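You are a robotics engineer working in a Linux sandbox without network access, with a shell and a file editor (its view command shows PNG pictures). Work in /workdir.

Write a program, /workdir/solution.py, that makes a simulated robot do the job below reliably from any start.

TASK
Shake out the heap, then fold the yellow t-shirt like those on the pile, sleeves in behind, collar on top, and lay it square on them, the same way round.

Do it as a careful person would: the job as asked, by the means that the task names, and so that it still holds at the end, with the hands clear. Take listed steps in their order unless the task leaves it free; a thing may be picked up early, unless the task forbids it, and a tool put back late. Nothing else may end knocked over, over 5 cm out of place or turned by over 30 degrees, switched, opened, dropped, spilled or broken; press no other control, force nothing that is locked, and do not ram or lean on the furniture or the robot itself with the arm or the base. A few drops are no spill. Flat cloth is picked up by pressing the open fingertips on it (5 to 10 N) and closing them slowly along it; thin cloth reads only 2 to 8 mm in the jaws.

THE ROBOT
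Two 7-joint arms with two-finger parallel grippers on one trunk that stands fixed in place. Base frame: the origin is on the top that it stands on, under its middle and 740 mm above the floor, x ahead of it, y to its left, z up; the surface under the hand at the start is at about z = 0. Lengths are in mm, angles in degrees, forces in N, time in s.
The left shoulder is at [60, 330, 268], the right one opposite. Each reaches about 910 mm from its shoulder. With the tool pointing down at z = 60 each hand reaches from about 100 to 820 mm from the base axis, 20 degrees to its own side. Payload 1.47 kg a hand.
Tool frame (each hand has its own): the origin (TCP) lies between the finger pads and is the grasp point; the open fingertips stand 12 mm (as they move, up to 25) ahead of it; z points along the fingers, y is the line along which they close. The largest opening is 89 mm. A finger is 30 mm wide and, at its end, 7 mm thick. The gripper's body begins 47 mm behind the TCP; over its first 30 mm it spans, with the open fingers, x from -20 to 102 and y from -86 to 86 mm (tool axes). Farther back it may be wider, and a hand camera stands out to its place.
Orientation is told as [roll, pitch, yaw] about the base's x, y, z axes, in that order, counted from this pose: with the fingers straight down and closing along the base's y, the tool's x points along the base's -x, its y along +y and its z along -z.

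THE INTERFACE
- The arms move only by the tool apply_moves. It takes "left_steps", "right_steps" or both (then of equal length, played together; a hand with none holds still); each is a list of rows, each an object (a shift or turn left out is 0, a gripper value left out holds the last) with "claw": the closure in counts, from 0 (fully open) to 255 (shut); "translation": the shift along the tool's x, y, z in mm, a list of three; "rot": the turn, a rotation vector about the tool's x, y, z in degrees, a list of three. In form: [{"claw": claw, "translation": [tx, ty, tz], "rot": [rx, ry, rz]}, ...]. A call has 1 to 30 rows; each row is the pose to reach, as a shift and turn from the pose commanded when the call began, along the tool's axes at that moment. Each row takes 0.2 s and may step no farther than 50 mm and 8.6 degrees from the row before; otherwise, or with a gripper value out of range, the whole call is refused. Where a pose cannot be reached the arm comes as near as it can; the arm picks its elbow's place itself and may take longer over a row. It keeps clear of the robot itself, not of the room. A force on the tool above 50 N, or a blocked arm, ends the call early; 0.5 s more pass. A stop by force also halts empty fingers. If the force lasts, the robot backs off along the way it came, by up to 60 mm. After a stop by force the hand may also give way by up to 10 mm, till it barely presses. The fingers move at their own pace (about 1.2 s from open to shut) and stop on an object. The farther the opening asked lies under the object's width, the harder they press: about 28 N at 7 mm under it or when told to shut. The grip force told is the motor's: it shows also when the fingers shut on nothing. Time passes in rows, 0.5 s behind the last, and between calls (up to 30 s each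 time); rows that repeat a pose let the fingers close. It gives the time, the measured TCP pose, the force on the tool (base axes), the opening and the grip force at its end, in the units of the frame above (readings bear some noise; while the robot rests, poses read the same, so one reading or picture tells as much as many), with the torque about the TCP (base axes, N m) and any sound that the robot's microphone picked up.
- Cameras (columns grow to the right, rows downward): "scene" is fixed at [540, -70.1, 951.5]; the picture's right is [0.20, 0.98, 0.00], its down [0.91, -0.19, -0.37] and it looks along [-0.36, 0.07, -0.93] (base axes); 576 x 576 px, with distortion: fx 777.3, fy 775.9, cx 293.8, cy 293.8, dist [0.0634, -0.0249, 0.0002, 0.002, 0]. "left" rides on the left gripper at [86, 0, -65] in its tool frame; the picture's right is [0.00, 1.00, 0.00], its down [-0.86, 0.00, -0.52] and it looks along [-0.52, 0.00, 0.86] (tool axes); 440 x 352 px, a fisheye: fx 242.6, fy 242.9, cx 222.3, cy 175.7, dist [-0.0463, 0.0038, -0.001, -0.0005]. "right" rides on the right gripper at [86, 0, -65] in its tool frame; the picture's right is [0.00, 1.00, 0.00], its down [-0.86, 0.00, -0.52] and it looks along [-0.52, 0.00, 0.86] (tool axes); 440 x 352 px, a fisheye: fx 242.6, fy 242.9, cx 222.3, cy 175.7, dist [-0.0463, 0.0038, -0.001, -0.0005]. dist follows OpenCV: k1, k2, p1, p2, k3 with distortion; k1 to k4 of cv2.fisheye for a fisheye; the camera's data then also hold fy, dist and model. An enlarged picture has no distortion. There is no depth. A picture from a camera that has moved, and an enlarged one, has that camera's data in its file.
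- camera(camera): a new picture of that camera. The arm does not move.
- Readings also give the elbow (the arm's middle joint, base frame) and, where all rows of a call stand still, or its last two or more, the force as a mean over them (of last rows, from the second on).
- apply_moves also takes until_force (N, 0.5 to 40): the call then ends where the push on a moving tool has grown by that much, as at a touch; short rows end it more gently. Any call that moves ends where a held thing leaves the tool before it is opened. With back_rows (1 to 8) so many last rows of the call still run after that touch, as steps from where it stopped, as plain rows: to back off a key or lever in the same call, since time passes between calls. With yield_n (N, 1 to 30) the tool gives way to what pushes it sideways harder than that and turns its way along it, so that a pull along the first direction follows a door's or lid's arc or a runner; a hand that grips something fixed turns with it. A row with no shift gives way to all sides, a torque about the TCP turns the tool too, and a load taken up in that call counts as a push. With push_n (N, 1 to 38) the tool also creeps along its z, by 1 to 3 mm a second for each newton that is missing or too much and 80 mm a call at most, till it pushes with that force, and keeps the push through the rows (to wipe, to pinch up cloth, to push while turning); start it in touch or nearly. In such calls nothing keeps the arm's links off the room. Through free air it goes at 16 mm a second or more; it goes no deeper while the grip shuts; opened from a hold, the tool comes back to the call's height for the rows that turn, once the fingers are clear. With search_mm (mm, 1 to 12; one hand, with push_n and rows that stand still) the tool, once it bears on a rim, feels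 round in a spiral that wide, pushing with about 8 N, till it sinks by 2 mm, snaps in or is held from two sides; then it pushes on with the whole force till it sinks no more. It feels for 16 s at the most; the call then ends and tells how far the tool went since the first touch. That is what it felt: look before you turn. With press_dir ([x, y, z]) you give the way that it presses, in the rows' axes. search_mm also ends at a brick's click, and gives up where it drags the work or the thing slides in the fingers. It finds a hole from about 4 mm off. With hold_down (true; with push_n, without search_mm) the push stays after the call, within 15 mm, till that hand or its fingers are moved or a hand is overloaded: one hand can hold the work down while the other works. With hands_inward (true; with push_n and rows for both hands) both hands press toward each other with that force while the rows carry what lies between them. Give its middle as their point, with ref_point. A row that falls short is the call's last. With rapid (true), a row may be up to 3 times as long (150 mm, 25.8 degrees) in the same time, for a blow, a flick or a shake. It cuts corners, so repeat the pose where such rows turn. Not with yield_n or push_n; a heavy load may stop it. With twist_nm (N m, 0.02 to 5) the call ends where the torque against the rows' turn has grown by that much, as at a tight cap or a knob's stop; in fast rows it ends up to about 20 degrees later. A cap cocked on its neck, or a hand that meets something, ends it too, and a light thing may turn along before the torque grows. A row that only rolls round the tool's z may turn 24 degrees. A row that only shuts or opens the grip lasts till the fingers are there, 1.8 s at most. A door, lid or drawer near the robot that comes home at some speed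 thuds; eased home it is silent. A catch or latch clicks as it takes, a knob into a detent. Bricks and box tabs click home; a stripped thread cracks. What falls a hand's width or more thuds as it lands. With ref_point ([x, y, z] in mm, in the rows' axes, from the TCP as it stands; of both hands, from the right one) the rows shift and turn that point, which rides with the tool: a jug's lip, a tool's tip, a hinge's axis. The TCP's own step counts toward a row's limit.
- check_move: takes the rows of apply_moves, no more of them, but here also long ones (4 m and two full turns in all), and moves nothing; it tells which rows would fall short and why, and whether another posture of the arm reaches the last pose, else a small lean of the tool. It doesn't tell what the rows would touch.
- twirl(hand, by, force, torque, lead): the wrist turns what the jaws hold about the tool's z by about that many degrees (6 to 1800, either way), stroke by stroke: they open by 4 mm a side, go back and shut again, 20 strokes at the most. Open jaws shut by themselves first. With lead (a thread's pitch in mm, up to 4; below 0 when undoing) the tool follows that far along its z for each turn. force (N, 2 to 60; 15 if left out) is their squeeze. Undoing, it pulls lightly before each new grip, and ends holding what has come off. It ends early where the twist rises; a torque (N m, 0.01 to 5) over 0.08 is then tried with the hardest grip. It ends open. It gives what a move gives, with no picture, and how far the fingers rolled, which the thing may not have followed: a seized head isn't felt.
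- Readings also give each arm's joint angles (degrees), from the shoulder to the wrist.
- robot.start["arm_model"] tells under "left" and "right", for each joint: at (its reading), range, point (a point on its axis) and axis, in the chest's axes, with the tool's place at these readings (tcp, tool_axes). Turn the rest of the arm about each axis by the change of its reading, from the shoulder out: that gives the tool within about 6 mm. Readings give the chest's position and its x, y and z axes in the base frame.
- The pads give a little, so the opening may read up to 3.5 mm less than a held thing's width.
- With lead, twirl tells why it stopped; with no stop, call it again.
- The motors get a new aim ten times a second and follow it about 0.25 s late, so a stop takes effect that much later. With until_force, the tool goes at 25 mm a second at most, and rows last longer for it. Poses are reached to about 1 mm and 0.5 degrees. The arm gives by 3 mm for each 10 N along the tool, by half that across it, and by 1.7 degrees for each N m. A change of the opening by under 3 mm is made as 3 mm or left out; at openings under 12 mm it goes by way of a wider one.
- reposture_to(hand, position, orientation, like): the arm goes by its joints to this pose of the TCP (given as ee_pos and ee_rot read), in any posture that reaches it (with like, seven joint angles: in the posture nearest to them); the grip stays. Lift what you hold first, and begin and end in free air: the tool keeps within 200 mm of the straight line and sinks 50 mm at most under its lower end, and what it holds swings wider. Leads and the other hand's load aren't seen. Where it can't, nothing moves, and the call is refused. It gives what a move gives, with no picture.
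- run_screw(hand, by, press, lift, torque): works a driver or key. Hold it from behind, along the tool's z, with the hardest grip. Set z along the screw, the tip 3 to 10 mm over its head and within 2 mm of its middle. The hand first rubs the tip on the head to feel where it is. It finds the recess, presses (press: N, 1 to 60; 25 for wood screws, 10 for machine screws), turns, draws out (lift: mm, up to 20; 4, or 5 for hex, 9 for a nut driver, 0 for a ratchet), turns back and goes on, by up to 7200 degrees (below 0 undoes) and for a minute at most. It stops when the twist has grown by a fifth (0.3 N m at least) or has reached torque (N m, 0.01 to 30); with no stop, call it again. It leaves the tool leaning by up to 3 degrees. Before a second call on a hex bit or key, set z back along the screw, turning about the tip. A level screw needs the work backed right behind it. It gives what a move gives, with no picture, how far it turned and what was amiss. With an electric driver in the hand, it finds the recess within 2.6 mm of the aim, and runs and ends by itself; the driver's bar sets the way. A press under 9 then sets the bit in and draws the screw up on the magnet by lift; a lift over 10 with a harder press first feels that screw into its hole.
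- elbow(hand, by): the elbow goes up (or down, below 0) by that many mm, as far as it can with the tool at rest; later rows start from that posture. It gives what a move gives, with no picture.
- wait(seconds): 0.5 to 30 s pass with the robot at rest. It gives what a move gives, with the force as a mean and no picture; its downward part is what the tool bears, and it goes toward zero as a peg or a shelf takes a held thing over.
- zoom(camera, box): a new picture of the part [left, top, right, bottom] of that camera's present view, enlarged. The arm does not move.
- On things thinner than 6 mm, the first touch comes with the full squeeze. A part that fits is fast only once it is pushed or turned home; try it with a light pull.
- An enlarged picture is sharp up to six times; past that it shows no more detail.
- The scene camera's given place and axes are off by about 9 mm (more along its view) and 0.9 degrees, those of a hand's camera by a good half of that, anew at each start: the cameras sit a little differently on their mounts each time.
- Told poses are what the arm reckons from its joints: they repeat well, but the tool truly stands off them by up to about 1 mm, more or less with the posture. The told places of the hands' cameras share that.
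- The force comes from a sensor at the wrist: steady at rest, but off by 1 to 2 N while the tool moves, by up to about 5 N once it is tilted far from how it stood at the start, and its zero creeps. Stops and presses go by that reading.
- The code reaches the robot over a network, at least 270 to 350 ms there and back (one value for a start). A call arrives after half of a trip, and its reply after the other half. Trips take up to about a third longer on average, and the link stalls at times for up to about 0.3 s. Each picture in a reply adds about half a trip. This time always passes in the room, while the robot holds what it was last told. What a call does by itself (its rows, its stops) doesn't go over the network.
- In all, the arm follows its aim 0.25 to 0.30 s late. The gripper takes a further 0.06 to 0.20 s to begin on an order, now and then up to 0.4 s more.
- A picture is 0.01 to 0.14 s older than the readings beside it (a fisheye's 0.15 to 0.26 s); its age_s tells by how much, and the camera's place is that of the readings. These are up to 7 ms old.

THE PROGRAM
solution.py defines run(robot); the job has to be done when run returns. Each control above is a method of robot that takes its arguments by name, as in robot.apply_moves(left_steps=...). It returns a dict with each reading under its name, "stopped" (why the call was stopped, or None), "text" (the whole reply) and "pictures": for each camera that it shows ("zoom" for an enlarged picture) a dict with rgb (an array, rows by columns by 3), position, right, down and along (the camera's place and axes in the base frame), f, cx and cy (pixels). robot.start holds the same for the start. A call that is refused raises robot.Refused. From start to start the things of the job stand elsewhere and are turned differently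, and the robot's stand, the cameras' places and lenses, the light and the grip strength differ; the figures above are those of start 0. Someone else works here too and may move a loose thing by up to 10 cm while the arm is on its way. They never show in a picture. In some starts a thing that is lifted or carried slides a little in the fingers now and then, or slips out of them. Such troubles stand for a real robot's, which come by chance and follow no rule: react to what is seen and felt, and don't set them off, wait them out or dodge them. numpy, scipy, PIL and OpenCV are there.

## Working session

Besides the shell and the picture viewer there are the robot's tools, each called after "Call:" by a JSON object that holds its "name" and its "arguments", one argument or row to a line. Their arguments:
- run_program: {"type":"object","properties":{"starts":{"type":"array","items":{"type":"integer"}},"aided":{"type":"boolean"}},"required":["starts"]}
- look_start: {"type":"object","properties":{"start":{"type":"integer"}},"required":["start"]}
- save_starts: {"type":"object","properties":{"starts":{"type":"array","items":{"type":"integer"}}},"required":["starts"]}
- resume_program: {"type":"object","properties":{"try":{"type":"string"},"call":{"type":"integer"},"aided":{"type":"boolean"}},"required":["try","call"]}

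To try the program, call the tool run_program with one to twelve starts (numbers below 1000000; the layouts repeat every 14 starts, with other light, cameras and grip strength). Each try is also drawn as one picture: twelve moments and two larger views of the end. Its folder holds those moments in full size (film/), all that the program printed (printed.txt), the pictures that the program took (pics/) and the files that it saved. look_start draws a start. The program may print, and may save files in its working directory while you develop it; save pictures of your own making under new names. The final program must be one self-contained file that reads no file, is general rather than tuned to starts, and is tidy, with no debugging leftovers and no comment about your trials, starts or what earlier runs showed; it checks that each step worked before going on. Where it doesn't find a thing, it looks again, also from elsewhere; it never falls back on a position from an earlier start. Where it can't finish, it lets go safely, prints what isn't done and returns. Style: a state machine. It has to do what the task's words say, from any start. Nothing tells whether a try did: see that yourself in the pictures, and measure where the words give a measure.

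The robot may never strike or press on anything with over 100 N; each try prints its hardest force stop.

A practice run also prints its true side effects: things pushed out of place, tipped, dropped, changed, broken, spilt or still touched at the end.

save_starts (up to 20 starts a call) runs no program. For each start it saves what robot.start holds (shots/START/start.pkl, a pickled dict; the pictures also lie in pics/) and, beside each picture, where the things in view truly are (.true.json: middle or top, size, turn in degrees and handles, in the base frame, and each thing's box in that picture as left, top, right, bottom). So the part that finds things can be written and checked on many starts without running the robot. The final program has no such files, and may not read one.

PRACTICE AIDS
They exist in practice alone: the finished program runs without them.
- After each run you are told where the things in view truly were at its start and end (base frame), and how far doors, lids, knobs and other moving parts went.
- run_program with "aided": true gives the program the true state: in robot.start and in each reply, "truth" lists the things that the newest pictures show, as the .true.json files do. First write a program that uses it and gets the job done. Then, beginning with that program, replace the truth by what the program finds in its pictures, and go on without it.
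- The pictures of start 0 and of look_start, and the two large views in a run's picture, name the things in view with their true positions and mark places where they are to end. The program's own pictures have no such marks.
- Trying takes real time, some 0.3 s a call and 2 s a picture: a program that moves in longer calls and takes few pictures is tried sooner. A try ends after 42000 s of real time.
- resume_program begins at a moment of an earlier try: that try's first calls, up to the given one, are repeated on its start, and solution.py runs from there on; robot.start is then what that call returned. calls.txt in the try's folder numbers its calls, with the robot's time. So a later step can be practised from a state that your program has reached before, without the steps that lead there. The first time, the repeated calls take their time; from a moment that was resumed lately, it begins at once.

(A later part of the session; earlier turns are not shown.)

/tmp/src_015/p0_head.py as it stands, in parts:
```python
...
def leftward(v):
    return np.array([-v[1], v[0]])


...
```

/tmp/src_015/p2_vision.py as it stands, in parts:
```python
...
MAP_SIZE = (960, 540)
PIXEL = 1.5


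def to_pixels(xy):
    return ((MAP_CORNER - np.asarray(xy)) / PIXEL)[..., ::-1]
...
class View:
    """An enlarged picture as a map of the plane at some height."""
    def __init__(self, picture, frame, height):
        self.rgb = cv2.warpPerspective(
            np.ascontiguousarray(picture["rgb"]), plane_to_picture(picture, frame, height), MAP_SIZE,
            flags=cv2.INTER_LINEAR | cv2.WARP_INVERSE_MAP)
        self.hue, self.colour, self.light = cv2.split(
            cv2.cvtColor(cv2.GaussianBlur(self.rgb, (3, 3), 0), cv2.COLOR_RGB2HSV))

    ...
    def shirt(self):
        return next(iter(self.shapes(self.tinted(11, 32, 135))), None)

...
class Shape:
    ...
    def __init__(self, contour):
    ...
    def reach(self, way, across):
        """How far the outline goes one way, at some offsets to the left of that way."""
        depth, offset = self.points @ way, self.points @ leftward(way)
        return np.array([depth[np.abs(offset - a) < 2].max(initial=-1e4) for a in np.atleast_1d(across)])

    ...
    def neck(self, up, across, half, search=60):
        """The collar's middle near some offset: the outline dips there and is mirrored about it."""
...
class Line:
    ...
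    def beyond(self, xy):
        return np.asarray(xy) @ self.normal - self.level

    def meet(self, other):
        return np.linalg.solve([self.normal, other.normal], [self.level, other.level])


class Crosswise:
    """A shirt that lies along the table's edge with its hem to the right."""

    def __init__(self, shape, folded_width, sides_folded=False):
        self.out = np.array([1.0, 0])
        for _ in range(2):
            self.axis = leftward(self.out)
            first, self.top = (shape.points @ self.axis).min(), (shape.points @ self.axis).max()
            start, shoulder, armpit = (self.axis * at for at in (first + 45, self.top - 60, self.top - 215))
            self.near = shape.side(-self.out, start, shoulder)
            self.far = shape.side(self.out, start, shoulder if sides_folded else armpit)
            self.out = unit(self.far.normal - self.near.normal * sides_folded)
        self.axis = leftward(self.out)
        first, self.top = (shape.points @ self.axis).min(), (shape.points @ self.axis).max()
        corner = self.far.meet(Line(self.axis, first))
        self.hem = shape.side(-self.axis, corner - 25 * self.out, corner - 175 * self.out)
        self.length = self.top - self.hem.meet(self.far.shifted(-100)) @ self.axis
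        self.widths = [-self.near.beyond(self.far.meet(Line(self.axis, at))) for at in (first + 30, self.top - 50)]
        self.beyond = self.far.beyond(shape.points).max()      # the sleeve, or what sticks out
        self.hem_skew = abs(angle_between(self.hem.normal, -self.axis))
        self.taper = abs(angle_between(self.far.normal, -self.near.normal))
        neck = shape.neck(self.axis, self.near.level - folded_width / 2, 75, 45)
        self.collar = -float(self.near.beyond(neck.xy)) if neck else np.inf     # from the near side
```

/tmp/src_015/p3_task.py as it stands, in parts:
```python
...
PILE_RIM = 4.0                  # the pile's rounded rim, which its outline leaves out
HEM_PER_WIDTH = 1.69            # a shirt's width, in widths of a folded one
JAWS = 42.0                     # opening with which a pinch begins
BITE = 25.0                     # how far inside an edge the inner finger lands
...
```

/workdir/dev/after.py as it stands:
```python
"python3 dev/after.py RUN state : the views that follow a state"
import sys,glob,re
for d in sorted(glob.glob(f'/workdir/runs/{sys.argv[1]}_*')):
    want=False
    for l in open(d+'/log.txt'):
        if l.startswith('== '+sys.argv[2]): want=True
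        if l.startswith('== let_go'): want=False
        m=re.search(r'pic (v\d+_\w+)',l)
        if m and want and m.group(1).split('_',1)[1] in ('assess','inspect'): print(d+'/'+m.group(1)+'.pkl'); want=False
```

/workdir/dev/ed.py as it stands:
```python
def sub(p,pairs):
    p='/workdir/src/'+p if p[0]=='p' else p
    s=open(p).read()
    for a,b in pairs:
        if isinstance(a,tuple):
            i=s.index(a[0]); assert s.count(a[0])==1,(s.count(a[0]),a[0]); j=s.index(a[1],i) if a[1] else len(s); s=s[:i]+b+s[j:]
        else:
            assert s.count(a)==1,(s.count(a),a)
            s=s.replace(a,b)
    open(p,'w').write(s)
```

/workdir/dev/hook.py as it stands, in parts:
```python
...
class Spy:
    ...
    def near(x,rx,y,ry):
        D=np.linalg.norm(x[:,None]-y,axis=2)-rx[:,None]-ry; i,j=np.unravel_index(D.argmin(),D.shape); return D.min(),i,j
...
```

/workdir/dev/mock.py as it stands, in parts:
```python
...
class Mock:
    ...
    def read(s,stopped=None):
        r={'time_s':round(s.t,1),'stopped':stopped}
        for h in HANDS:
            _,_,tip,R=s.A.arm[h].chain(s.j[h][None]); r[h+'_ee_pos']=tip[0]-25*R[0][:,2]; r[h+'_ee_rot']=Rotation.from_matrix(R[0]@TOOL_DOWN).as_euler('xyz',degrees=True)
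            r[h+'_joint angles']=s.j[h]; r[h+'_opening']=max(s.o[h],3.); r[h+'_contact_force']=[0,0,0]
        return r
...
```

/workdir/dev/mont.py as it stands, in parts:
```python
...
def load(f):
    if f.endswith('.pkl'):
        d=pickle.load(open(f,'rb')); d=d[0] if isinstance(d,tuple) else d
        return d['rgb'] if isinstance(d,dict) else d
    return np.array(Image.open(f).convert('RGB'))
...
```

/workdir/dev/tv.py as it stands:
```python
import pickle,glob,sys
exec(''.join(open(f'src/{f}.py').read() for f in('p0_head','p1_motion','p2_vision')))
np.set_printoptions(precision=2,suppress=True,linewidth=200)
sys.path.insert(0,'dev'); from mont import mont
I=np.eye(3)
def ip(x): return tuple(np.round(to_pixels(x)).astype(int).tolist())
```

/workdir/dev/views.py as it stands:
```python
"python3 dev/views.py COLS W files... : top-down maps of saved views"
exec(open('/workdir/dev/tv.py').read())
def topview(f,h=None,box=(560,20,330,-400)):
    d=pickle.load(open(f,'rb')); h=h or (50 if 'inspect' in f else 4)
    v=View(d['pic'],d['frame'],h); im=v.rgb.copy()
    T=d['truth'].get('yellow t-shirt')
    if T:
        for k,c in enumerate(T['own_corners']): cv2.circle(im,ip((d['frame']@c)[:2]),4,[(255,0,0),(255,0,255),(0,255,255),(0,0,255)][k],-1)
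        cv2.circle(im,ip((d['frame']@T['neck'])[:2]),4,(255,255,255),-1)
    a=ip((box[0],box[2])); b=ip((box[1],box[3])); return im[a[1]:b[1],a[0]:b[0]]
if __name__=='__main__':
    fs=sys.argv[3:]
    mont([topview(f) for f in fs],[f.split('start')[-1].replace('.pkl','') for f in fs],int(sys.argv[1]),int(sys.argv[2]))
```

View /tmp/m0.png

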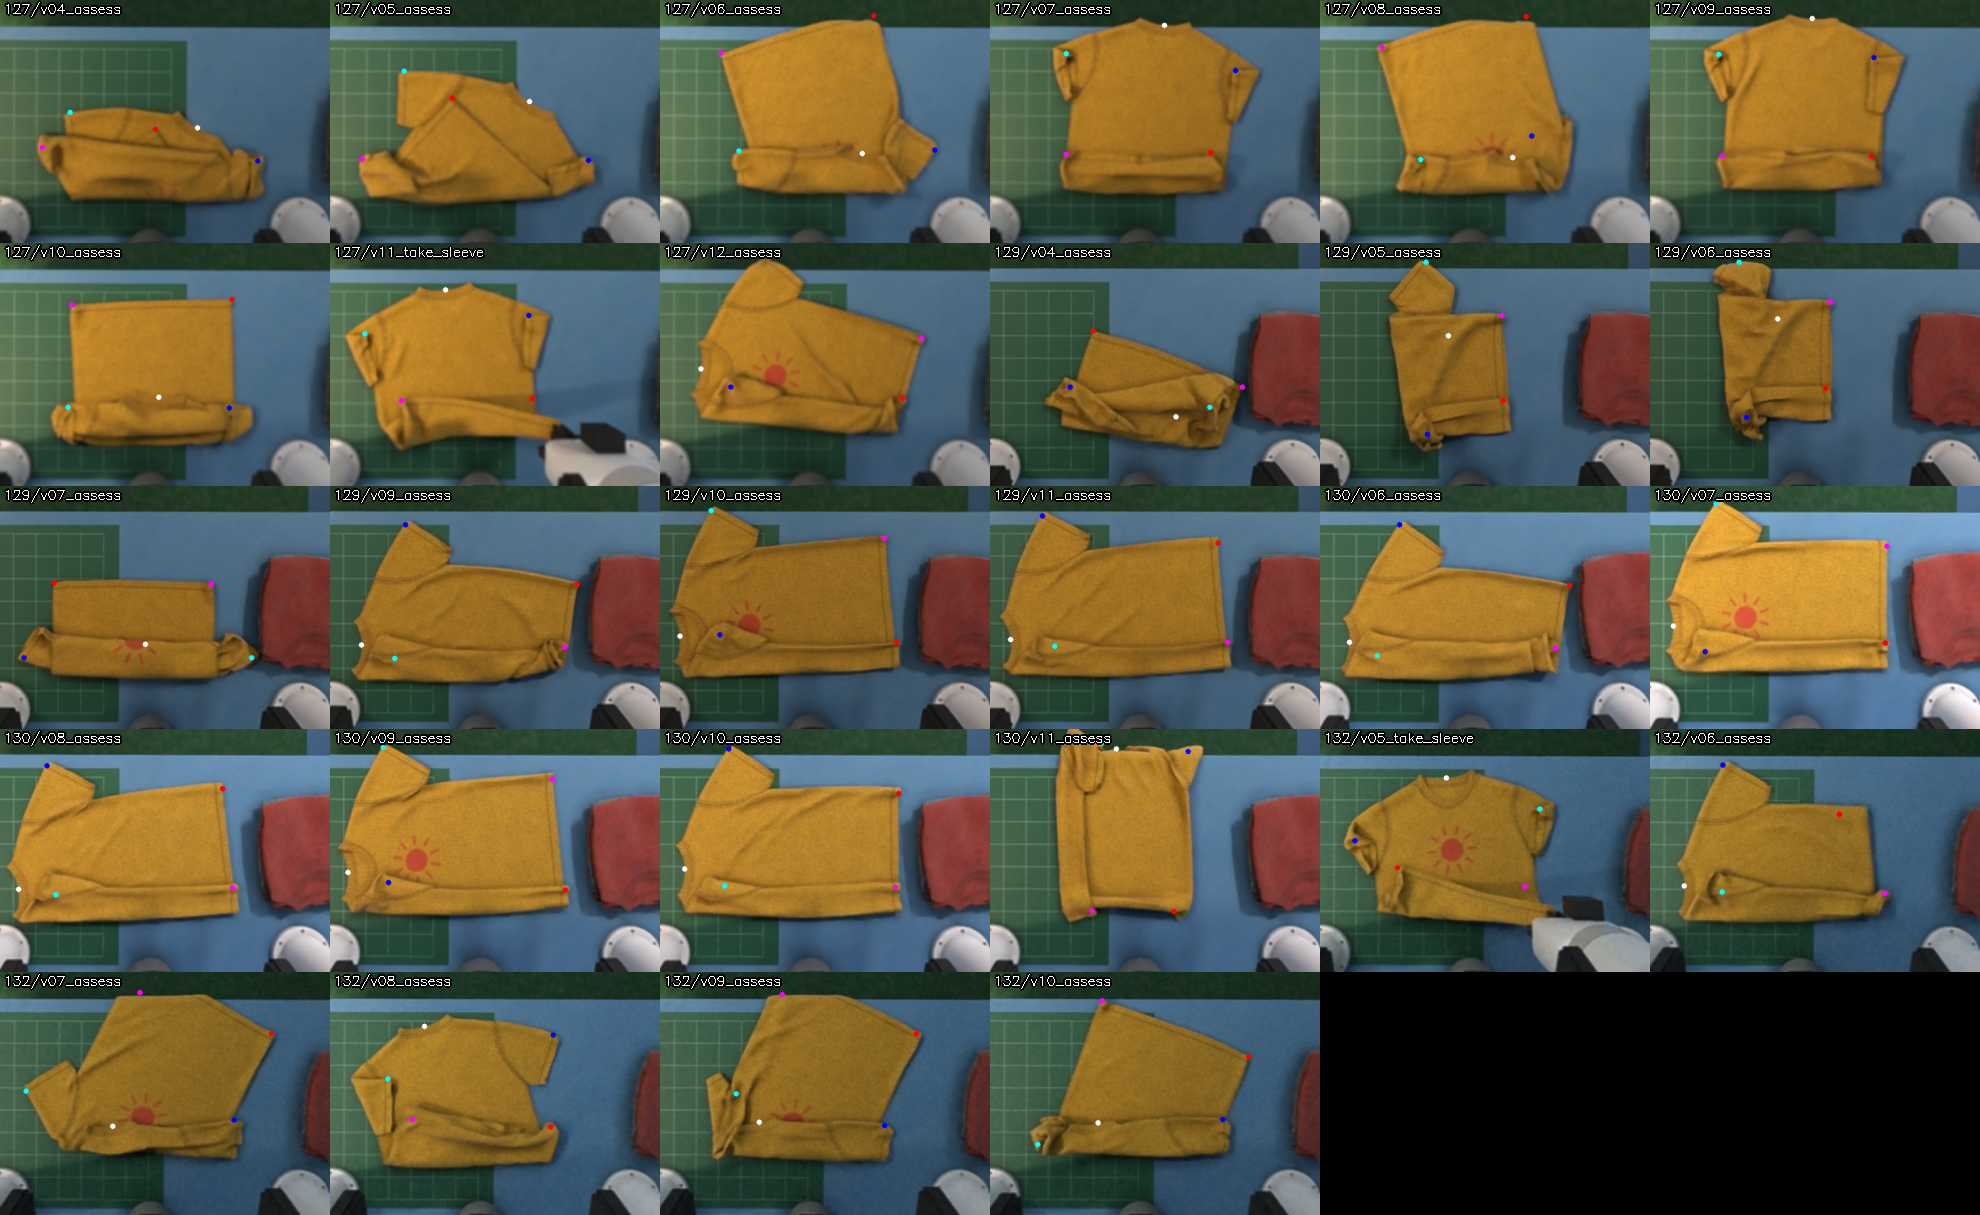

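```bash
cd /workdir && R=runs/016_start; python3 dev/views.py 6 330 ${R}126/v0[45679]*.pkl ${R}126/v1[12]*.pkl ${R}138/v0[4-9]*.pkl ${R}138/v11*.pkl ${R}136/v0[4-8]*.pkl ${R}133/v0[4-69]*.pkl ${R}133/v1[01]*.pkl ${R}134/v0[4578]*.pkl ${R}137/v07*.pkl; grep -h -A3 -B3 'SHORT' ${R}13[34]/log.txt | cut -c1-420 | grep -v '^[a-z_]*:' | head -30
```

```text
   cross w 300 288 len 485 hemskew 1.3 taper 1.7 rough 5/29/1 beyond 87 ang 3.7 near 106 collar 98 line 128 errs [0, 0]
== take_edge
   grips {'l': ([150.0, -187.0], 142), 'r': ([386.0, -163.0], 225)} 
   #88 t=276.4 [4011] apply l [152, -164, 198] F[0, 0, 0] o50.5 r [402, -206, 165] F[0, 0, 0] o50.0  SHORT time_s: 276.4
--
   ?? best left own -36 (20,1) leg 0 L[114, 274, 110, -45, -33, 36] R[454, 210, 110, -2, 4, 296]
   ?? best left own -36 (20,1) leg 0 L[114, 274, 110, -45, -33, 36] R[454, 210, 110, -2, 4, 116]
   grips {'l': ([154.0, -184.0], 140), 'r': ([387.0, -150.0], 229)} 
   #86 t=289.0 [3724] apply l [152, -165, 189] F[0, 0, 0] o50.0 r [405, -196, 164] F[-1, 0, 0] o50.0  SHORT time_s: 289.0
--
   ?? best left own -33 (20,1) leg 0 L[116, 273, 110, -46, -32, 34] R[455, 207, 110, -1, 4, 290]
   ?? best left own -33 (20,1) leg 0 L[116, 273, 110, -46, -32, 34] R[455, 207, 110, -1, 4, 110]
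   grips {'l': ([386.0, -150.0], 50), 'r': ([154.0, -184.0], 142)} 
   #90 t=304.6 [3740] apply l [407, -166, 48] F[0, 0, 1] o50.0 r [152, -214, 62] F[0, 0, 1] o50.0  SHORT time_s: 304.6
```

View /tmp/m0.png

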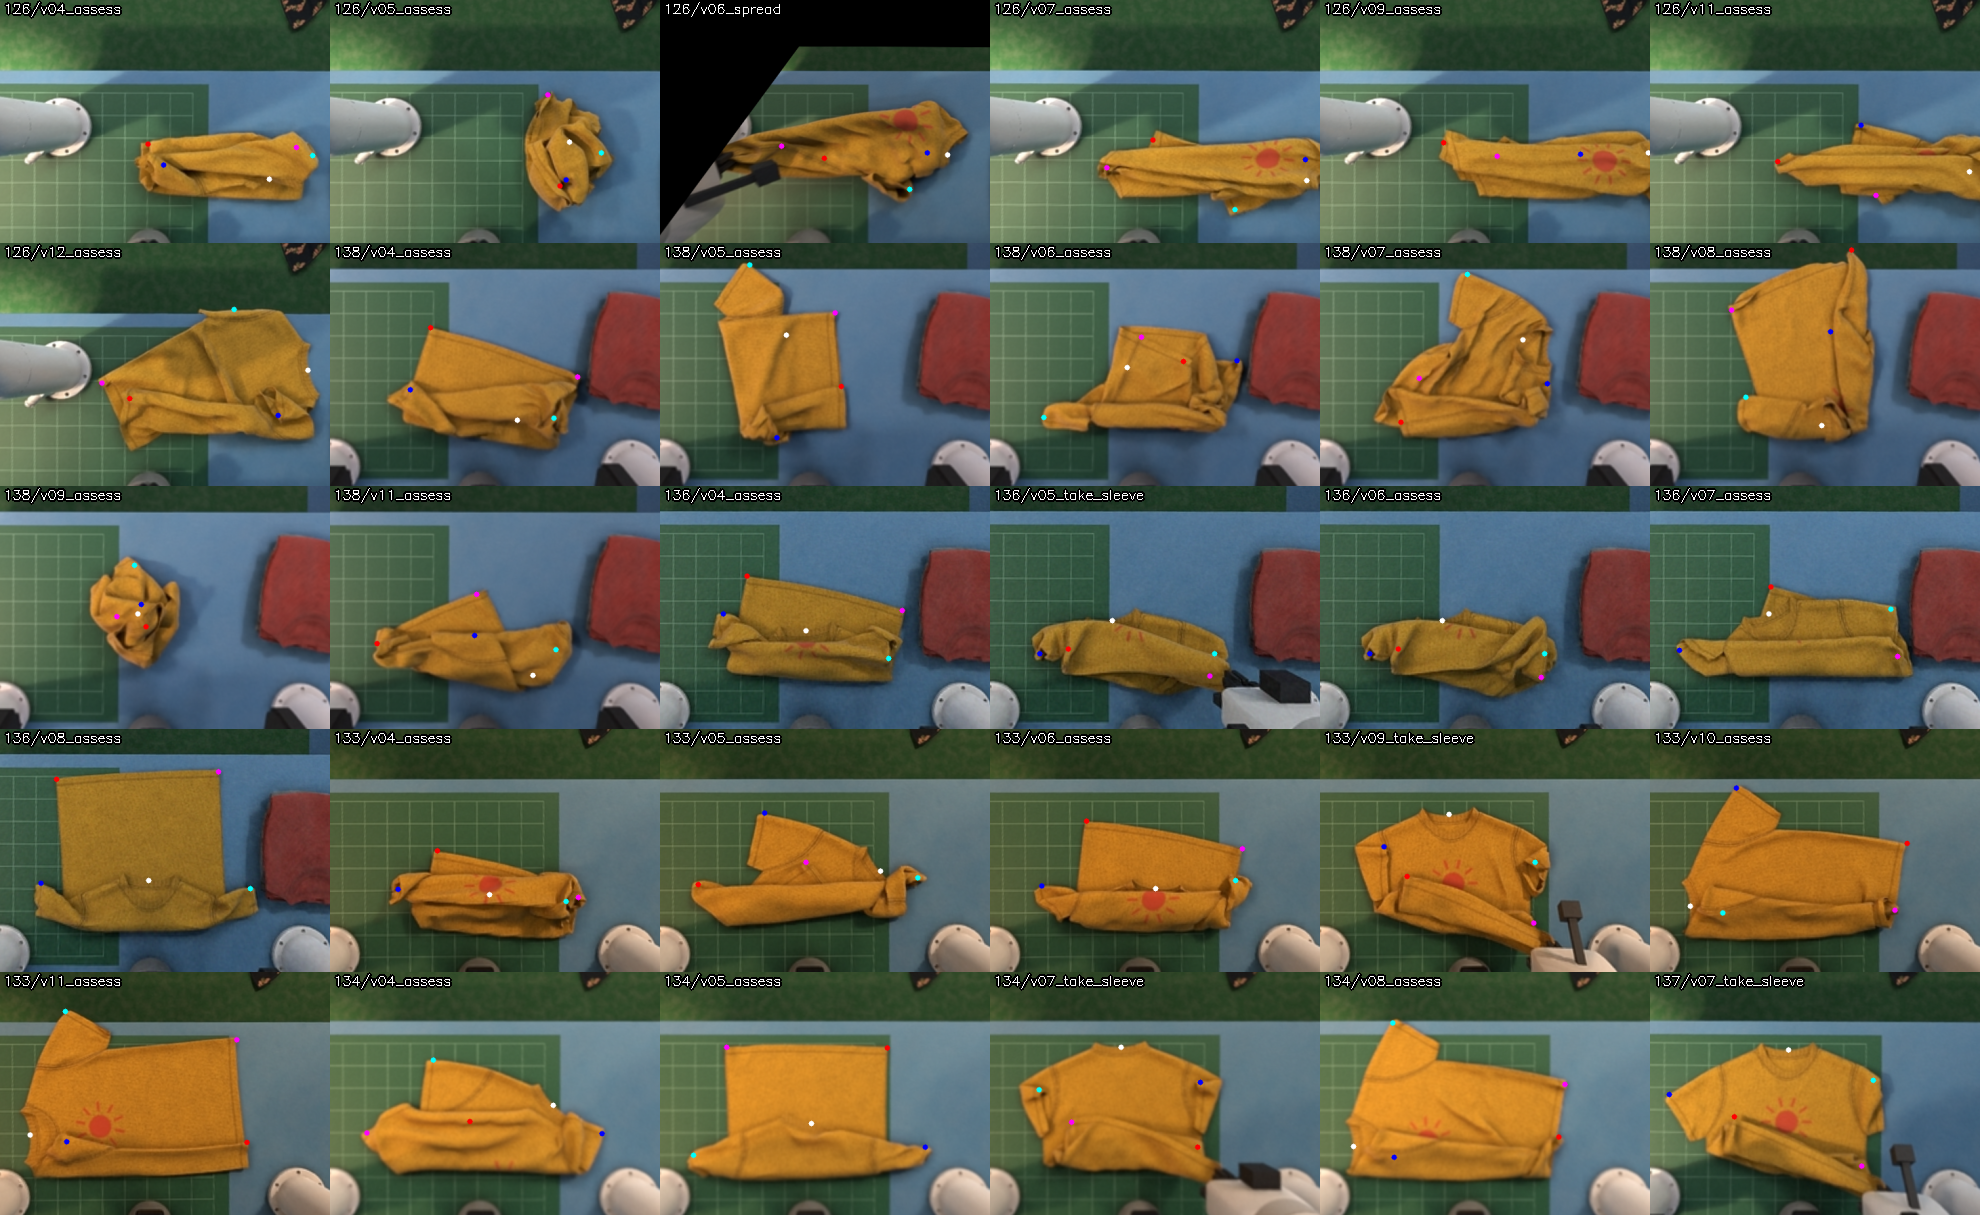

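```bash
cd /workdir && for d in runs/012_start100 runs/013_start101 runs/009_start4 runs/016_start128 runs/016_start133; do grep -oE 't=[0-9.]+ \[[0-9]+\]' $d/log.txt | tail -1; done; R=runs/016_start; grep -vE '^\s+(#|plan)' ${R}138/log.txt | sed -n 9,22p | cut -c1-200;  grep -vE '^\s+(#|plan)' ${R}129/log.txt | sed -n 9,18p | cut -c1-200; grep -vE '^\s+(plan)' ${R}126/log.txt | sed -n 30,75p | cut -c1-170
```

```text
t=299.7 [4250]
t=342.5 [4719]
== shake_out
   span 328
== assess
   shape 1 71920 [223.1  -6.6] [397. 224.] fill 0.81 print 0 [0.25, 0.3, 0.32, 0.35]
== take_edge
   ?? best right room -17 (0,0) leg 1 L[351, 109, 22, 0, 0, -18] R[247, -207, 22, 0, 0, 162]
   ?? best right room -17 (0,0) leg 1 L[351, 109, 22, 0, 0, 162] R[247, -207, 22, 0, 0, 162]
   ?? best right room -30 (0,0) leg 2 L[361, 102, -2, 0, 0, 116] R[258, -208, -2, -41, -25, 211]
   ?? best right room -30 (0,0) leg 2 L[361, 102, -2, 0, 0, 296] R[258, -208, -2, -41, -25, 211]
   grips {'l': ([190.0, 143.0], 51), 'r': ([338.0, 91.0], 296)} 
== shake_out
   span 169
== assess
   shape 1 76138 [325.9  61.3] [406.6 254.2] fill 0.74 print 0 [0.27, 0.29, 0.29, 0.33]
== shake_out
   span 318
== assess
   shape 1 69990 [214.2  -6.7] [405.6 224.4] fill 0.77 print 0 [0.27, 0.3, 0.3, 0.36]
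== take_edge
   ?? best right room -17 (0,0) leg 1 L[344, 102, 22, 0, 0, 159] R[224, -216, 22, 0, 0, 339]
   ?? best right room -17 (0,0) leg 1 L[344, 102, 22, 4, -1, -21] R[224, -216, 22, 0, 0, 339]
   ?? best right room -17 (0,0) leg 1 L[353, 95, 22, 0, 0, 113] R[236, -216, 22, 0, 0, 201]
   ?? best right room -17 (0,0) leg 1 L[353, 95, 22, 0, 0, 293] R[236, -216, 22, 0, 0, 201]
   grips {'l': ([180.0, 143.0], 229), 'r': ([330.0, 86.0], 293)} 
   #27 t=72.8 [820] apply l [241, 248, 511] F[2, -1, 0] o3.7 r [479, -2, 510] F[-2, 1, 0] o6.3 stopped in row 6 (left hand): the force on the tool changed by as much as w
   span 323
   #28 t=75.6 [918] apply l [250, 239, 510] F[1, 0, 0] o3.7 r [471, 7, 513] F[0, 0, 0] o6.3  
   #29 t=81.7 [1115] apply l [137, 129, 91] F[0, 0, 0] o3.7 r [372, -96, 92] F[0, 0, 0] o6.3  
   #30 t=83.8 [1182] apply l [138, 130, 186] F[0, 0, 0] o40.3 r [373, -93, 187] F[0, -1, 0] o40.3  
== assess
   #31 t=86.6 [1190] apply l [259, 36, 466] F[0, 0, 0] o88.8 r [643, -118, 357] F[0, 0, 0] o88.8  
   #32 t=88.1 [1191] repos l [258, 37, 466] F[0, 0, 0] o88.8 r [642, -117, 357] F[0, 0, 0] o88.8  
   #33 pic v04_assess ([[167, 172, 2], [395, -64, 7], [407, -102, 15], [159, 115, 47]], [302.0, -72.0, 21.0], 0.28, 83.0)
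   shape 1 48920 [ 190.5 -169. ] [144. 399.] fill 0.85 print 2 [0.32, 0.35, 0.35, 0.36]
== take_edge
   grips {'l': ([214.0, -9.0], 131), 'r': ([199.0, -333.0], 169)} 
   #34 t=95.8 [1331] apply l [167, 144, 33] F[1, 3, 21] o3.0 r [380, -92, 30] F[1, -2, 10] o1.9  
   #35 t=99.5 [1430] apply l [255, 232, 511] F[1, 0, -1] o3.0 r [465, 17, 511] F[-1, 0, 0] o1.9  
== shake_out
   #36 t=103.7 [1506] apply l [201, 294, 513] F[1, 0, -1] o3.0 r [524, -42, 511] F[0, 0, 0] o0.4 stopped in row 11 (right hand): the held thing left the tool; the command
   !! move stopped in row 11 (right hand): the held thing left the tool; the commanded pose is now the measured one right miss 30 (0,0) leg 1 L[344, 142, 485, -29, 26, 13
shake_out: stopped in row 11 (right hand): the held thing left the tool; the commanded pose is now the measured one
== let_go
   #37 t=106.4 [1555] apply l [202, 293, 513] F[2, 0, -1] o3.0 r [642, -112, 357] F[0, 0, 0] o0.4  
   #38 t=110.9 [1647] apply l [220, -16, 105] F[0, 0, 0] o3.0 r [642, -111, 356] F[0, 0, 0] o0.4  
   #39 t=113.0 [1693] apply l [221, -15, 199] F[0, 0, -1] o40.7 r [642, -111, 356] F[0, 0, 0] o0.4  
== assess
   #40 t=116.2 [1710] apply l [259, 37, 467] F[0, 0, 0] o88.8 r [643, -112, 355] F[0, 0, 0] o88.4  
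   #41 t=117.9 [1711] repos l [259, 37, 467] F[0, -1, 0] o88.8 r [643, -112, 355] F[0, 0, 0] o88.4  
   #42 pic v05_assess ([[230, -21, 87], [353, 141, 3], [347, -34, 7], [249, -22, 10]], [314.0, 33.0, 19.0], 0.19, 96.0)
   shape 0 32694 [ 224.3 -177.8] [210.7 215.2] fill 0.72 print 0 [0.31, 0.31, 0.35, 0.35]
== spread
   #43 t=119.7 [1714] apply l [259, 37, 467] F[0, 0, 0] o88.8 r [643, -112, 355] F[0, 0, 0] o88.4  
   grips {'l': ([315.0, -160.0], 97)} 
   #44 t=126.1 [1795] apply l [338, 113, 29] F[0, 1, 9] o4.1 r [643, -112, 355] F[0, 0, 0] o88.4  
   #45 t=132.1 [1931] apply l [125, 203, 147] F[1, 0, -1] o4.1 r [643, -112, 355] F[0, -1, 0] o88.4  
   #46 t=134.5 [1978] apply l [125, 203, 147] F[1, 0, -1] o4.1 r [366, -55, 427] F[0, -1, 0] o88.4  
   #47 pic v06_spread ([[171, 125, 2], [122, 211, 133], [256, -57, 20], [340, -27, 7]], [369.0, -63.0, 19.0], 0.3, 139.0)
   grips {'r': ([265.0, -310.0], 171)} 
   #48 t=141.2 [2087] apply l [125, 203, 147] F[1, 0, -1] o4.1 r [410, -29, 28] F[0, -1, 5] o4.1  
   #49 t=144.7 [2144] apply l [262, 224, 512] F[0, 0, 0] o3.7 r [456, 26, 511] F[0, 0, 0] o4.1  
== shake_out
   #50 t=150.3 [2264] apply l [196, 300, 513] F[3, -1, 0] o3.7 r [530, -48, 512] F[-1, 2, 0] o4.1 stopped in row 15 (left hand): the force on the tool changed by as much 
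   span 471
   #51 t=152.9 [2322] apply l [206, 289, 512] F[3, 0, 0] o3.7 r [524, -45, 512] F[0, 0, 0] o4.1  
   #52 t=159.1 [2455] apply l [97, 162, 92] F[1, 0, -1] o3.7 r [412, -136, 91] F[0, -1, 0] o4.1  
   #53 t=161.6 [2500] apply l [97, 162, 187] F[1, 0, 0] o40.7 r [414, -139, 186] F[0, 0, 1] o40.7  
== assess
   #54 t=165.0 [2503] apply l [260, 37, 466] F[0, 0, 0] o88.8 r [643, -116, 356] F[0, 1, 0] o88.8  
   #55 pic v07_assess ([[196, 156, 2], [80, 184, 18], [216, -81, 1], [405, -113, 8]], [374.0, -148.0, 41.0], 0.33, 60.0)grep: runs/012_start100/log.txt: No such file or directory
grep: runs/013_start101/log.txt: No such file or directory
```

```bash
cd /workdir && R=runs/016_start; for s in 133 134 137; do grep -A24 'SHORT' ${R}$s/log.txt | grep -vE '_(contact|moment|grip|opening|elbow|ee_rot)|chest' | cut -c1-330 | head -12; grep -A22 -m1 'SHORT' ${R}$s/log.txt | tail -5 | cut -c1-400; done 2>/dev/null | head -40; grep -h '!! move' ${R}*/log.txt | cut -c1-500 | head
```

```text
   #88 t=276.4 [4011] apply l [152, -164, 198] F[0, 0, 0] o50.5 r [402, -206, 165] F[0, 0, 0] o50.0  SHORT time_s: 276.4
left_ee_pos: [151.9, -164.3, 198.4]
left_joint angles: [54.7, 4.6, 27.3, 118.7, -9.2, 52.0, 56.3]
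left hand out of 
   !! move an arm fell short between 27 (20,0) leg 9 L[150, -187, 0, 22, -17, 142] R[386, -163, 0, 8, 8, 225] of 9 {'left': array([ 153.7, -167.1,  172.2,    5.9,   -4.8,  148.9]), 'right': array([ 405.1, -203.3,  137.7,   10. ,   10. ,  219.4])} [array([ 54.7,   4.6,  27.3, 118.7,  -9.2,  52. ,  56.3]), array([ 11.8, -24.2,   5
      plan worst 2 now 17 elbow err 104 139 lean [  6.  -5. 149.] [ 10.  10. 219.]
take_edge: an arm fell short
== let_go
   #89 t=282.9 [4016] apply l [189, 110, 105] F[0, 0, 0] o50.5 r [191, -110, 105] F[0, 0, 0] o50.0  
      plan worst 17 now 51 elbow err 6 1 lean [  0.   0. 149.] [  0.   0. 219.]
   #90 t=285.1 [4018] apply l [189, 110, 200] F[0, 0, 0] o40.5 r [190, -110, 200] F[0, 0, 0] o40.0  
      plan worst 30 now 30 elbow err 1 2 lean [  0.   0. 149.] [  0.   0. 219.]
== assess
   #91 t=288.6 [4021] apply l [231, 11, 466] F[0, 0, 0] o88.8 r [423, -369, 355] F[0, 0, 0] o88.8  
      plan worst 29 now 84 elbow err 0 1 lean [ 15.   0. 180.] [  0.   0. 180.]
   #92 t=290.2 [4022] repos l [232, 11, 467] F[0, 0, 0] o88.8 r [422, -369, 355] F[0, 0, 0] o88.8  
   #93 pic v12_assess ([[183, -215, 7], [410, -191, 2], [471, 188, -2], [182, 185, 5]], [196.0, 265.0, 2.0], 0.78, 36.0)
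   #86 t=289.0 [3724] apply l [152, -165, 189] F[0, 0, 0] o50.0 r [405, -196, 164] F[-1, 0, 0] o50.0  SHORT time_s: 289.0
left_ee_pos: [151.9, -165.0, 188.8]
left_joint angles: [61.8, 4.0, 20.4, 121.3, -11.1, 48.1, 55.3]
left hand out
   !! move an arm fell short right miss 30 (0,0) leg 9 L[154, -184, 0, 18, -16, 140] R[387, -150, 0, 8, 9, 229] of 9 {'left': array([ 154.6, -168.4,  162.3,    7.8,   -6.3,  146.1]), 'right': array([ 408.3, -192.8,  137.3,    9.3,   10.5,  222.9])} [array([ 61.8,   4. ,  20.4, 121.3, -11.1,  48.1,  55.3]), array([ 12.3, -22.5,  
      plan worst 9 now 17 elbow err 102 136 lean [  8.  -6. 146.] [  9.  11. 223.]
take_edge: an arm fell short
== let_go
   #87 t=291.6 [3726] apply l [156, -164, 284] F[0, 0, 0] o40.9 r [409, -192, 257] F[0, 0, 0] o40.9  
      plan worst 17 now 34 elbow err 1 1 lean [  0.  -8. 146.] [  0.   0. 223.]
== assess
   #88 t=294.3 [3728] apply l [237, 11, 468] F[0, 0, 0] o88.9 r [424, -369, 355] F[-1, 0, 0] o88.9  
      plan worst 30 now 99 elbow err 6 1 lean [ 15.   0. 180.] [  0.   0. 180.]
   #89 pic v11_assess ([[186, -215, 17], [417, -174, 2], [455, 219, 5], [147, 177, 5]], [170.0, 275.0, 2.0], 0.78, 33.0)
   shape 2 143925 [275.3  36.9] [513.6 364.5] fill 0.77 print 1010 [0.26, 0.28, 0.28, 0.32]
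   cross w 302 277 len 491 hemskew 2.3 taper 3.4 rough 9/27/1 beyond 88 ang 5.7 near 105 collar 78 line 129 errs [1, 3]
== take_edge
   #76 t=246.3 [3351] apply l [404, -179, 31] F[0, 0, 0] o50.0 r [161, -214, 42] F[0, 0, 0] o49.7  SHORT time_s: 246.3
left_ee_pos: [404.2, -179.3, 31.3]
left_joint angles: [51.0, 41.7, 6.0, 90.9, -5.3, 47.5, -73.9]
right_ee_pos
   !! move an arm fell short right room 11 (0,0) leg 9 L[383, -167, 0, 0, 0, 46] R[162, -187, 0, -28, 22, 142] of 9 {'left': array([ 401.9, -184.5,    6.3,    0. ,   -0.1,   46.2]), 'right': array([ 147.2, -207. ,   15.1,  -28.1,   22.5,  141.5])} [array([ 51. ,  41.7,   6. ,  90.9,  -5.3,  47.5, -73.9]), array([  0.1, -21.8,  1
      plan worst 8 now 9 elbow err 19 62 lean [ 0. -0. 46.] [-28.  22. 142.]
   !! move stopped in row 11 (right hand): the held thing left the tool; the commanded pose is now the measured one right miss 30 (0,0) leg 1 L[344, 142, 485, -29, 26, 133] R[344, -478, 485, 16, -8, 172] of 1 {'left': array([343.9,  71.7, 485.6, -15. ,  17.6, 133.5]), 'right': array([ 343.2, -408.1,  484.8,    8.8,  -14.9,  172.2])} [array([ 71.9, -40. , -28.3,  93.8,  -1.3, 138.8,  49.7]), array([ 32.2,  16.5,   8.9,  52.1, -16.9, 100.9,  -1.6])]
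   !! move stopped in row 5 (right hand): the held thing left the tool; the commanded pose is now the measured one right miss 30 (0,0) leg 3 L[445, 170, 485, 0, 0, 183] R[445, -134, 485, 0, 0, 361] of 3 {'left': array([485.6, 124.1, 169.2,  -0. ,   0.4, 105.6]), 'right': array([169.8,  54. , 166.9,   0.1,  -0.1, 284.1])} [array([ 44.7,   2.4, -19.4, 120.1,   0.5,  57.9, -48.8]), array([ 27.9, -15. ,  44.1, 134.3,  12.1,  57.2, -40.2])]
   !! move an arm fell short between 27 (20,0) leg 9 L[150, -187, 0, 22, -17, 142] R[386, -163, 0, 8, 8, 225] of 9 {'left': array([ 153.7, -167.1,  172.2,    5.9,   -4.8,  148.9]), 'right': array([ 405.1, -203.3,  137.7,   10. ,   10. ,  219.4])} [array([ 54.7,   4.6,  27.3, 118.7,  -9.2,  52. ,  56.3]), array([ 11.8, -24.2,   5.8, 155.4,  14.9,  37.1, -33.4])]
   !! move an arm fell short right miss 30 (0,0) leg 9 L[154, -184, 0, 18, -16, 140] R[387, -150, 0, 8, 9, 229] of 9 {'left': array([ 154.6, -168.4,  162.3,    7.8,   -6.3,  146.1]), 'right': array([ 408.3, -192.8,  137.3,    9.3,   10.5,  222.9])} [array([ 61.8,   4. ,  20.4, 121.3, -11.1,  48.1,  55.3]), array([ 12.3, -22.5,   6.4, 153.9,  15.7,  37.3, -36.3])]
   !! move an arm fell short right room 2 (0,0) leg 9 L[386, -150, 0, 0, 0, 50] R[154, -184, 0, -31, 25, 142] of 9 {'left': array([ 406. , -168.1,   23.3,   -0.2,    0.1,   50. ]), 'right': array([ 138.4, -205.2,   35.1,  -30.7,   23.6,  142.2])} [array([ 51.6,  38.5,   4.2,  93.2,  -3.4,  48.6, -72.7]), array([  0.4, -27.1,  12.4, 175.9,  36.8,  65.2,  21.4])]
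   !! move an arm fell short right room 11 (0,0) leg 9 L[383, -167, 0, 0, 0, 46] R[162, -187, 0, -28, 22, 142] of 9 {'left': array([ 401.9, -184.5,    6.3,    0. ,   -0.1,   46.2]), 'right': array([ 147.2, -207. ,   15.1,  -28.1,   22.5,  141.5])} [array([ 51. ,  41.7,   6. ,  90.9,  -5.3,  47.5, -73.9]), array([  0.1, -21.8,  15.7, 175.8,  40.2,  57.8,  19.5])]
   !! move an arm fell short right room 2 (0,0) leg 9 L[384, -167, 0, 0, 0, 46] R[160, -186, 0, -31, 25, 142] of 9 {'left': array([ 400.4, -182.8,    5.1,   -0.1,    0.1,   46.4]), 'right': array([ 144.3, -205.8,   15.4,  -31.4,   24.4,  142.2])} [array([ 51. ,  41.6,   6. ,  91.3,  -5.4,  47.5, -73.7]), array([  5.1, -16.7,   7.1, 173.9,  37. ,  57.8,  18.5])]
   !! move an arm fell short between 30 (20,0) leg 9 L[160, -186, 0, 6, -5, 141] R[383, -167, 0, 0, 0, 226] of 9 {'left': array([ 145.3, -205.3,    4.6,    6.5,   -4.9,  141.5]), 'right': array([ 402.7, -183.3,    0.1,   -0.1,    0.2,  226.3])} [array([ 71.8,  27.5,  10.4, 117.7, -20.5,  31. ,  60.3]), array([ 22.7,   7.3,   1. , 148.4,   0.2,  24.3, -23.6])]
```

```bash
cd /workdir && R=runs/016_start; grep -h 'pic v' ${R}128/log.txt ${R}135/log.txt | cut -c1-170 | grep -E 'v0[89]|v1'; grep -A22 -m1 'SHORT' ${R}133/log.txt | head -1 >/dev/null; grep -iE 'short|out of' ${R}13[347]/calls.txt | cut -c1-400 | head -5; cat dev/tv.py; python3 - <<'E'
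import re,glob,pickle,numpy as np
for d in sorted(glob.glob('/workdir/runs/016_*')):
    L=open(d+'/log.txt').read().split('\n'); last=None; st=None; g=None
    for l in L:
        m=re.search(r'pic (v\d+_\w+)',l)
        if m: last=m.group(1)
        if l.startswith('=='): st=l[3:]
        if 'grips' in l and st=='turn_over':
            G=eval(l.split('grips')[1]); p=pickle.load(open(f'{d}/{last}.pkl','rb')); T=p['truth']['yellow t-shirt']; C=np.array(T['own_corners'])[:,:2]; N=np.array(T['neck'])[:2]
            s=np.array(G['l'][0]); r=np.array(G['r'][0]); tip=C[2+np.argmax(C[2:,0])]; hem=C[np.argmax(C[:2,0])]
            g=(np.linalg.norm(s-tip),np.linalg.norm(s-N),np.linalg.norm(r-hem),np.linalg.norm(s-r))
        if 'drag end' in l: de=re.findall(r'-?\d+',l)
        if 'span' in l: sp=l.split()[-1]
        if 'cross' in l and g:
            w=l.split(); print(d[-3:],'tip %.0f neck %.0f hem %.0f apart %.0f'%g,'span',sp,'L',de[0],'R',de[2],'z',de[4],'-> w',w[2],w[3],'near',w[w.index('near')+1],'collar',w[w.index('collar')+1],'ang',w[w.index('ang')+1]); g=None
E
```

```text
   #66 pic v08_assess ([[437, -196, 2], [223, -210, 9], [199, 186, 5], [500, 195, 2]], [223.0, 264.0, 2.0], 0.77, 32.0)
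   #72 pic v09_assess ([[310, -201, 20], [234, -210, 8], [202, 183, 5], [281, 153, 29]], [225.0, 262.0, 2.0], 0.52, 33.0)
   #77 pic v10_assess ([[264, 257, 7], [195, 259, 15], [200, 183, 5], [277, 154, 22]], [225.0, 261.0, 2.0], 0.26, 44.0)
   #79 pic v11_carry ([[264, 257, 7], [195, 259, 15], [200, 183, 5], [277, 154, 22]], [225.0, 261.0, 2.0], 0.26, 44.0)
   #81 pic v12_carry ([[264, 257, 7], [195, 259, 15], [200, 183, 5], [277, 154, 22]], [225.0, 261.0, 2.0], 0.26, 44.0)
   #90 pic v13_inspect ([[192, -475, 46], [200, -362, 43], [224, -397, 68], [266, -477, 50]], [161.0, -435.0, 39.0], 0.26, 85.0)
   #67 pic v08_assess ([[439, -198, 2], [220, -210, 18], [165, 175, 5], [499, 190, 2]], [223.0, 253.0, 2.0], 0.76, 39.0)
   #72 pic v09_assess ([[298, -209, 17], [222, -210, 18], [166, 174, 5], [275, 169, 33]], [223.0, 253.0, 2.0], 0.49, 39.0)
   #79 pic v10_assess ([[253, 234, 12], [172, 233, 16], [167, 169, 4], [275, 165, 21]], [223.0, 249.0, 2.0], 0.26, 40.0)
   #81 pic v11_carry ([[253, 234, 12], [172, 233, 16], [167, 169, 4], [275, 165, 21]], [223.0, 249.0, 2.0], 0.26, 40.0)
   #83 pic v12_carry ([[253, 234, 12], [172, 233, 16], [167, 169, 4], [275, 165, 21]], [223.0, 249.0, 2.0], 0.26, 40.0)
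   #92 pic v13_inspect ([[199, -514, 46], [208, -377, 46], [227, -383, 69], [249, -495, 51]], [158.0, -442.0, 40.0], 0.28, 83.0)
import pickle,glob,sys
exec(''.join(open(f'src/{f}.py').read() for f in('p0_head','p1_motion','p2_vision')))
np.set_printoptions(precision=2,suppress=True,linewidth=200)
sys.path.insert(0,'dev'); from mont import mont
I=np.eye(3)
def ip(x): return tuple(np.round(to_pixels(x)).astype(int).tolist())
128 tip 72 neck 216 hem 30 apart 385 span 397 L 98 R 123 z 45 -> w 288 288 near 140 collar 105 ang 3.0
128 tip 89 neck 199 hem 31 apart 388 span 394 L 114 R 126 z 45 -> w 286 276 near 144 collar 90 ang 3.7
129 tip 71 neck 215 hem 24 apart 381 span 399 L 97 R 122 z 45 -> w 291 278 near 145 collar 98 ang 5.1
129 tip 95 neck 193 hem 28 apart 388 span 409 L 118 R 121 z 45 -> w 292 279 near 143 collar 83 ang 4.3
130 tip 80 neck 204 hem 28 apart 383 span 405 L 97 R 122 z 45 -> w 281 288 near 151 collar 106 ang 0.7
130 tip 89 neck 199 hem 23 apart 384 span 398 L 106 R 128 z 45 -> w 291 261 near 139 collar 75 ang 7.2
130 tip 87 neck 196 hem 23 apart 384 span 394 L 137 R 131 z 45 -> w 300 282 near 153 collar 98 ang 4.4
130 tip 91 neck 198 hem 23 apart 379 span 398 L 137 R 122 z 45 -> w 281 290 near 145 collar 101 ang -0.9
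133 tip 75 neck 208 hem 31 apart 379 span 395 L 90 R 115 z 89 -> w 300 288 near 106 collar 98 ang 3.7
134 tip 59 neck 231 hem 23 apart 377 span 394 L 90 R 115 z 85 -> w 291 303 near 109 collar 123 ang -0.6
134 tip 76 neck 192 hem 32 apart 390 span 411 L 90 R 118 z 84 -> w 302 276 near 105 collar 78 ang 5.9
135 tip 64 neck 224 hem 25 apart 380 span 390 L 97 R 122 z 45 -> w 287 307 near 141 collar 114 ang 0.3
135 tip 82 neck 206 hem 27 apart 388 span 407 L 103 R 127 z 45 -> w 284 287 near 139 collar 98 ang 3.0
136 tip 80 neck 206 hem 27 apart 385 span 400 L 97 R 122 z 45 -> w 291 274 near 144 collar 84 ang 6.1
137 tip 73 neck 212 hem 30 apart 378 span 400 L 90 R 115 z 87 -> w 303 269 near 108 collar 84 ang 6.1
137 tip 92 neck 196 hem 30 apart 389 span 403 L 91 R 90 z 46 -> w 292 277 near 115 collar 85 ang 3.9
```

```bash
cd /workdir && python3 - <<'E'
import sys; sys.path.insert(0,'dev')
from ed import sub
sub('p2_vision.py',[
("""    def __init__(self, shape, folded_width, sides_folded=False):""","""    def __init__(self, shape, folded_width, sides_folded=False):"""),
("(first + 45, self.top - 60, self.top - 215)","(first + 45, self.top - 60, self.top - 245)"),
("""        self.collar = -float(self.near.beyond(neck.xy)) if neck else np.inf     # from the near side
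""","""        self.collar = -float(self.near.beyond(neck.xy)) if neck else np.inf     # from the near side
        off_peak = shape.points - shape.points[np.argmax(shape.points @ (self.axis + self.out / 4))]
        on_shoulder = np.abs(np.linalg.norm(off_peak, axis=1) - SHOULDER_PER_WIDTH * folded_width) < 2
        shoulder = shape.points[np.argmax(np.where(on_shoulder, off_peak @ self.out, -np.inf))]
        self.sleeve_seam = Line(self.far.normal, shoulder @ self.far.normal)    # the far side's line up there
"""),
("PIXEL = 1.5\n","PIXEL = 1.5\nHEM_PER_WIDTH = 1.69                    # a shirt's width, in widths of a folded one\nSHOULDER_PER_WIDTH = 0.66               # and the length of its shoulder, out to the line of its side\n")])
sub('p3_task.py',[("HEM_PER_WIDTH = 1.69            # a shirt's width, in widths of a folded one\n","")])
E
python3 - <<'E'
import os; os.chdir('/workdir')
exec(open('dev/tv.py').read())
import subprocess
fs=subprocess.check_output('python3 dev/after.py 016 lay_and; python3 dev/after.py 014 lay_and',shell=True,text=True).split()
for f in fs:
    d=pickle.load(open(f,'rb')); s=View(d['pic'],d['frame'],4).shirt(); T=d['truth']['yellow t-shirt']; N=(d['frame']@T['neck'])[:2]
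    l=Crosswise(s,211); up=leftward(l.far.normal)
    def spot(line): return line.meet(Line(up,s.reach(up,[-line.level])[0]-27))
    print(f[14:32],'rough %.0f'%l.far.rough,'shift %.0f'%(l.sleeve_seam.level-l.far.level),'neck old %.0f new %.0f'%(np.linalg.norm(spot(l.far)-N),np.linalg.norm(spot(l.sleeve_seam)-N)),'collar %.0f'%l.collar)
E
```

```text
016_start127/v12_a rough 1 shift 60 neck old 225 new 291 collar 111
016_start128/v06_a rough 1 shift -16 neck old 213 new 196 collar 96
016_start128/v07_a rough 1 shift 5 neck old 196 new 202 collar 105
016_start128/v08_a rough 1 shift -1 neck old 196 new 195 collar 90
016_start129/v09_a rough 3 shift -20 neck old 216 new 194 collar inf
016_start129/v10_a rough 1 shift 7 neck old 189 new 196 collar 97
016_start129/v11_a rough 2 shift 6 neck old 191 new 197 collar 84
016_start130/v06_a rough 2 shift -11 neck old 203 new 192 collar inf
016_start130/v07_a rough 1 shift 5 neck old 194 new 200 collar 106
016_start130/v08_a rough 1 shift -1 neck old 194 new 194 collar 76
016_start130/v09_a rough 2 shift 4 neck old 195 new 199 collar 98
016_start130/v10_a rough 2 shift 5 neck old 186 new 191 collar 100
016_start132/v06_a rough 72 shift -20 neck old 246 new 225 collar inf
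016_start133/v10_a rough 4 shift -19 neck old 210 new 189 collar inf
016_start133/v11_a rough 1 shift 12 neck old 185 new 199 collar 99
016_start134/v08_a rough 3 shift 52 neck old 232 new 287 collar inf
016_start134/v09_a rough 2 shift 7 neck old 190 new 197 collar 122
016_start134/v10_a rough 1 shift 3 neck old 198 new 201 collar 78
016_start135/v06_a rough 2 shift -31 neck old 224 new 191 collar 77
016_start135/v07_a rough 2 shift -4 neck old 203 new 199 collar 114
016_start135/v08_a rough 2 shift -3 neck old 195 new 192 collar 98
016_start136/v10_a rough 2 shift -10 neck old 206 new 195 collar 86
016_start136/v11_a rough 1 shift -1 neck old 198 new 198 collar 84
016_start137/v08_a rough 3 shift -18 neck old 213 new 194 collar inf
016_start137/v09_a rough 1 shift 6 neck old 192 new 199 collar 84
016_start137/v10_a rough 2 shift 3 neck old 190 new 193 collar 85
014_start114/v09_a rough 1 shift -6 neck old 205 new 198 collar 123
014_start115/v13_a rough 66 shift -51 neck old 364 new 248 collar inf
014_start116/v06_a rough 2 shift 4 neck old 195 new 199 collar 78
014_start116/v07_a rough 1 shift 8 neck old 191 new 200 collar 83
014_start116/v08_a rough 1 shift 3 neck old 196 new 199 collar 77
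014_start118/v10_a rough 61 shift 25 neck old 243 new 270 collar inf
014_start118/v11_a rough 1 shift -8 neck old 205 new 196 collar 95
014_start119/v07_a rough 1 shift 1 neck old 197 new 198 collar inf
014_start122/v06_a rough 1 shift 5 neck old 195 new 200 collar 78
014_start123/v11_a rough 7 shift 16 neck old 179 new 197 collar inf
014_start124/v06_a rough 1 shift -2 neck old 197 new 196 collar 80
014_start125/v06_a rough 1 shift 9 neck old 190 new 199 collar 127
```

```bash
cd /workdir && python3 - <<'E'
import sys; sys.path.insert(0,'dev')
from ed import sub
sub('p2_vision.py',[
("""        off_peak = shape.points - shape.points[np.argmax(shape.points @ (self.axis + self.out / 4))]
""","""        far_half = self.far.beyond(shape.points) > -HEM_PER_WIDTH * folded_width / 2
        off_peak = shape.points - shape.points[np.argmax(np.where(far_half, shape.points @ self.axis, -np.inf))]
""")])
E
python3 - <<'E'
import os; os.chdir('/workdir')
exec(open('dev/tv.py').read())
import subprocess
fs=subprocess.check_output('python3 dev/after.py 016 lay_and; python3 dev/after.py 014 lay_and',shell=True,text=True).split()
o=[]
for f in fs:
    d=pickle.load(open(f,'rb')); s=View(d['pic'],d['frame'],4).shirt(); T=d['truth']['yellow t-shirt']; N=(d['frame']@T['neck'])[:2]
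    l=Crosswise(s,211); up=leftward(l.far.normal)
    def spot(line): return line.meet(Line(up,s.reach(up,[-line.level])[0]-27))
    if l.far.rough<10: o.append(round(np.linalg.norm(spot(l.sleeve_seam)-N)))
print(o)
E
```

```text
[195, 196, 196, 191, 194, 193, 188, 192, 195, 188, 192, 188, 189, 189, 192, 197, 195, 191, 191, 189, 195, 193, 194, 194, 190, 198, 193, 196, 191, 196, 192, 190, 193, 189, 196]
```

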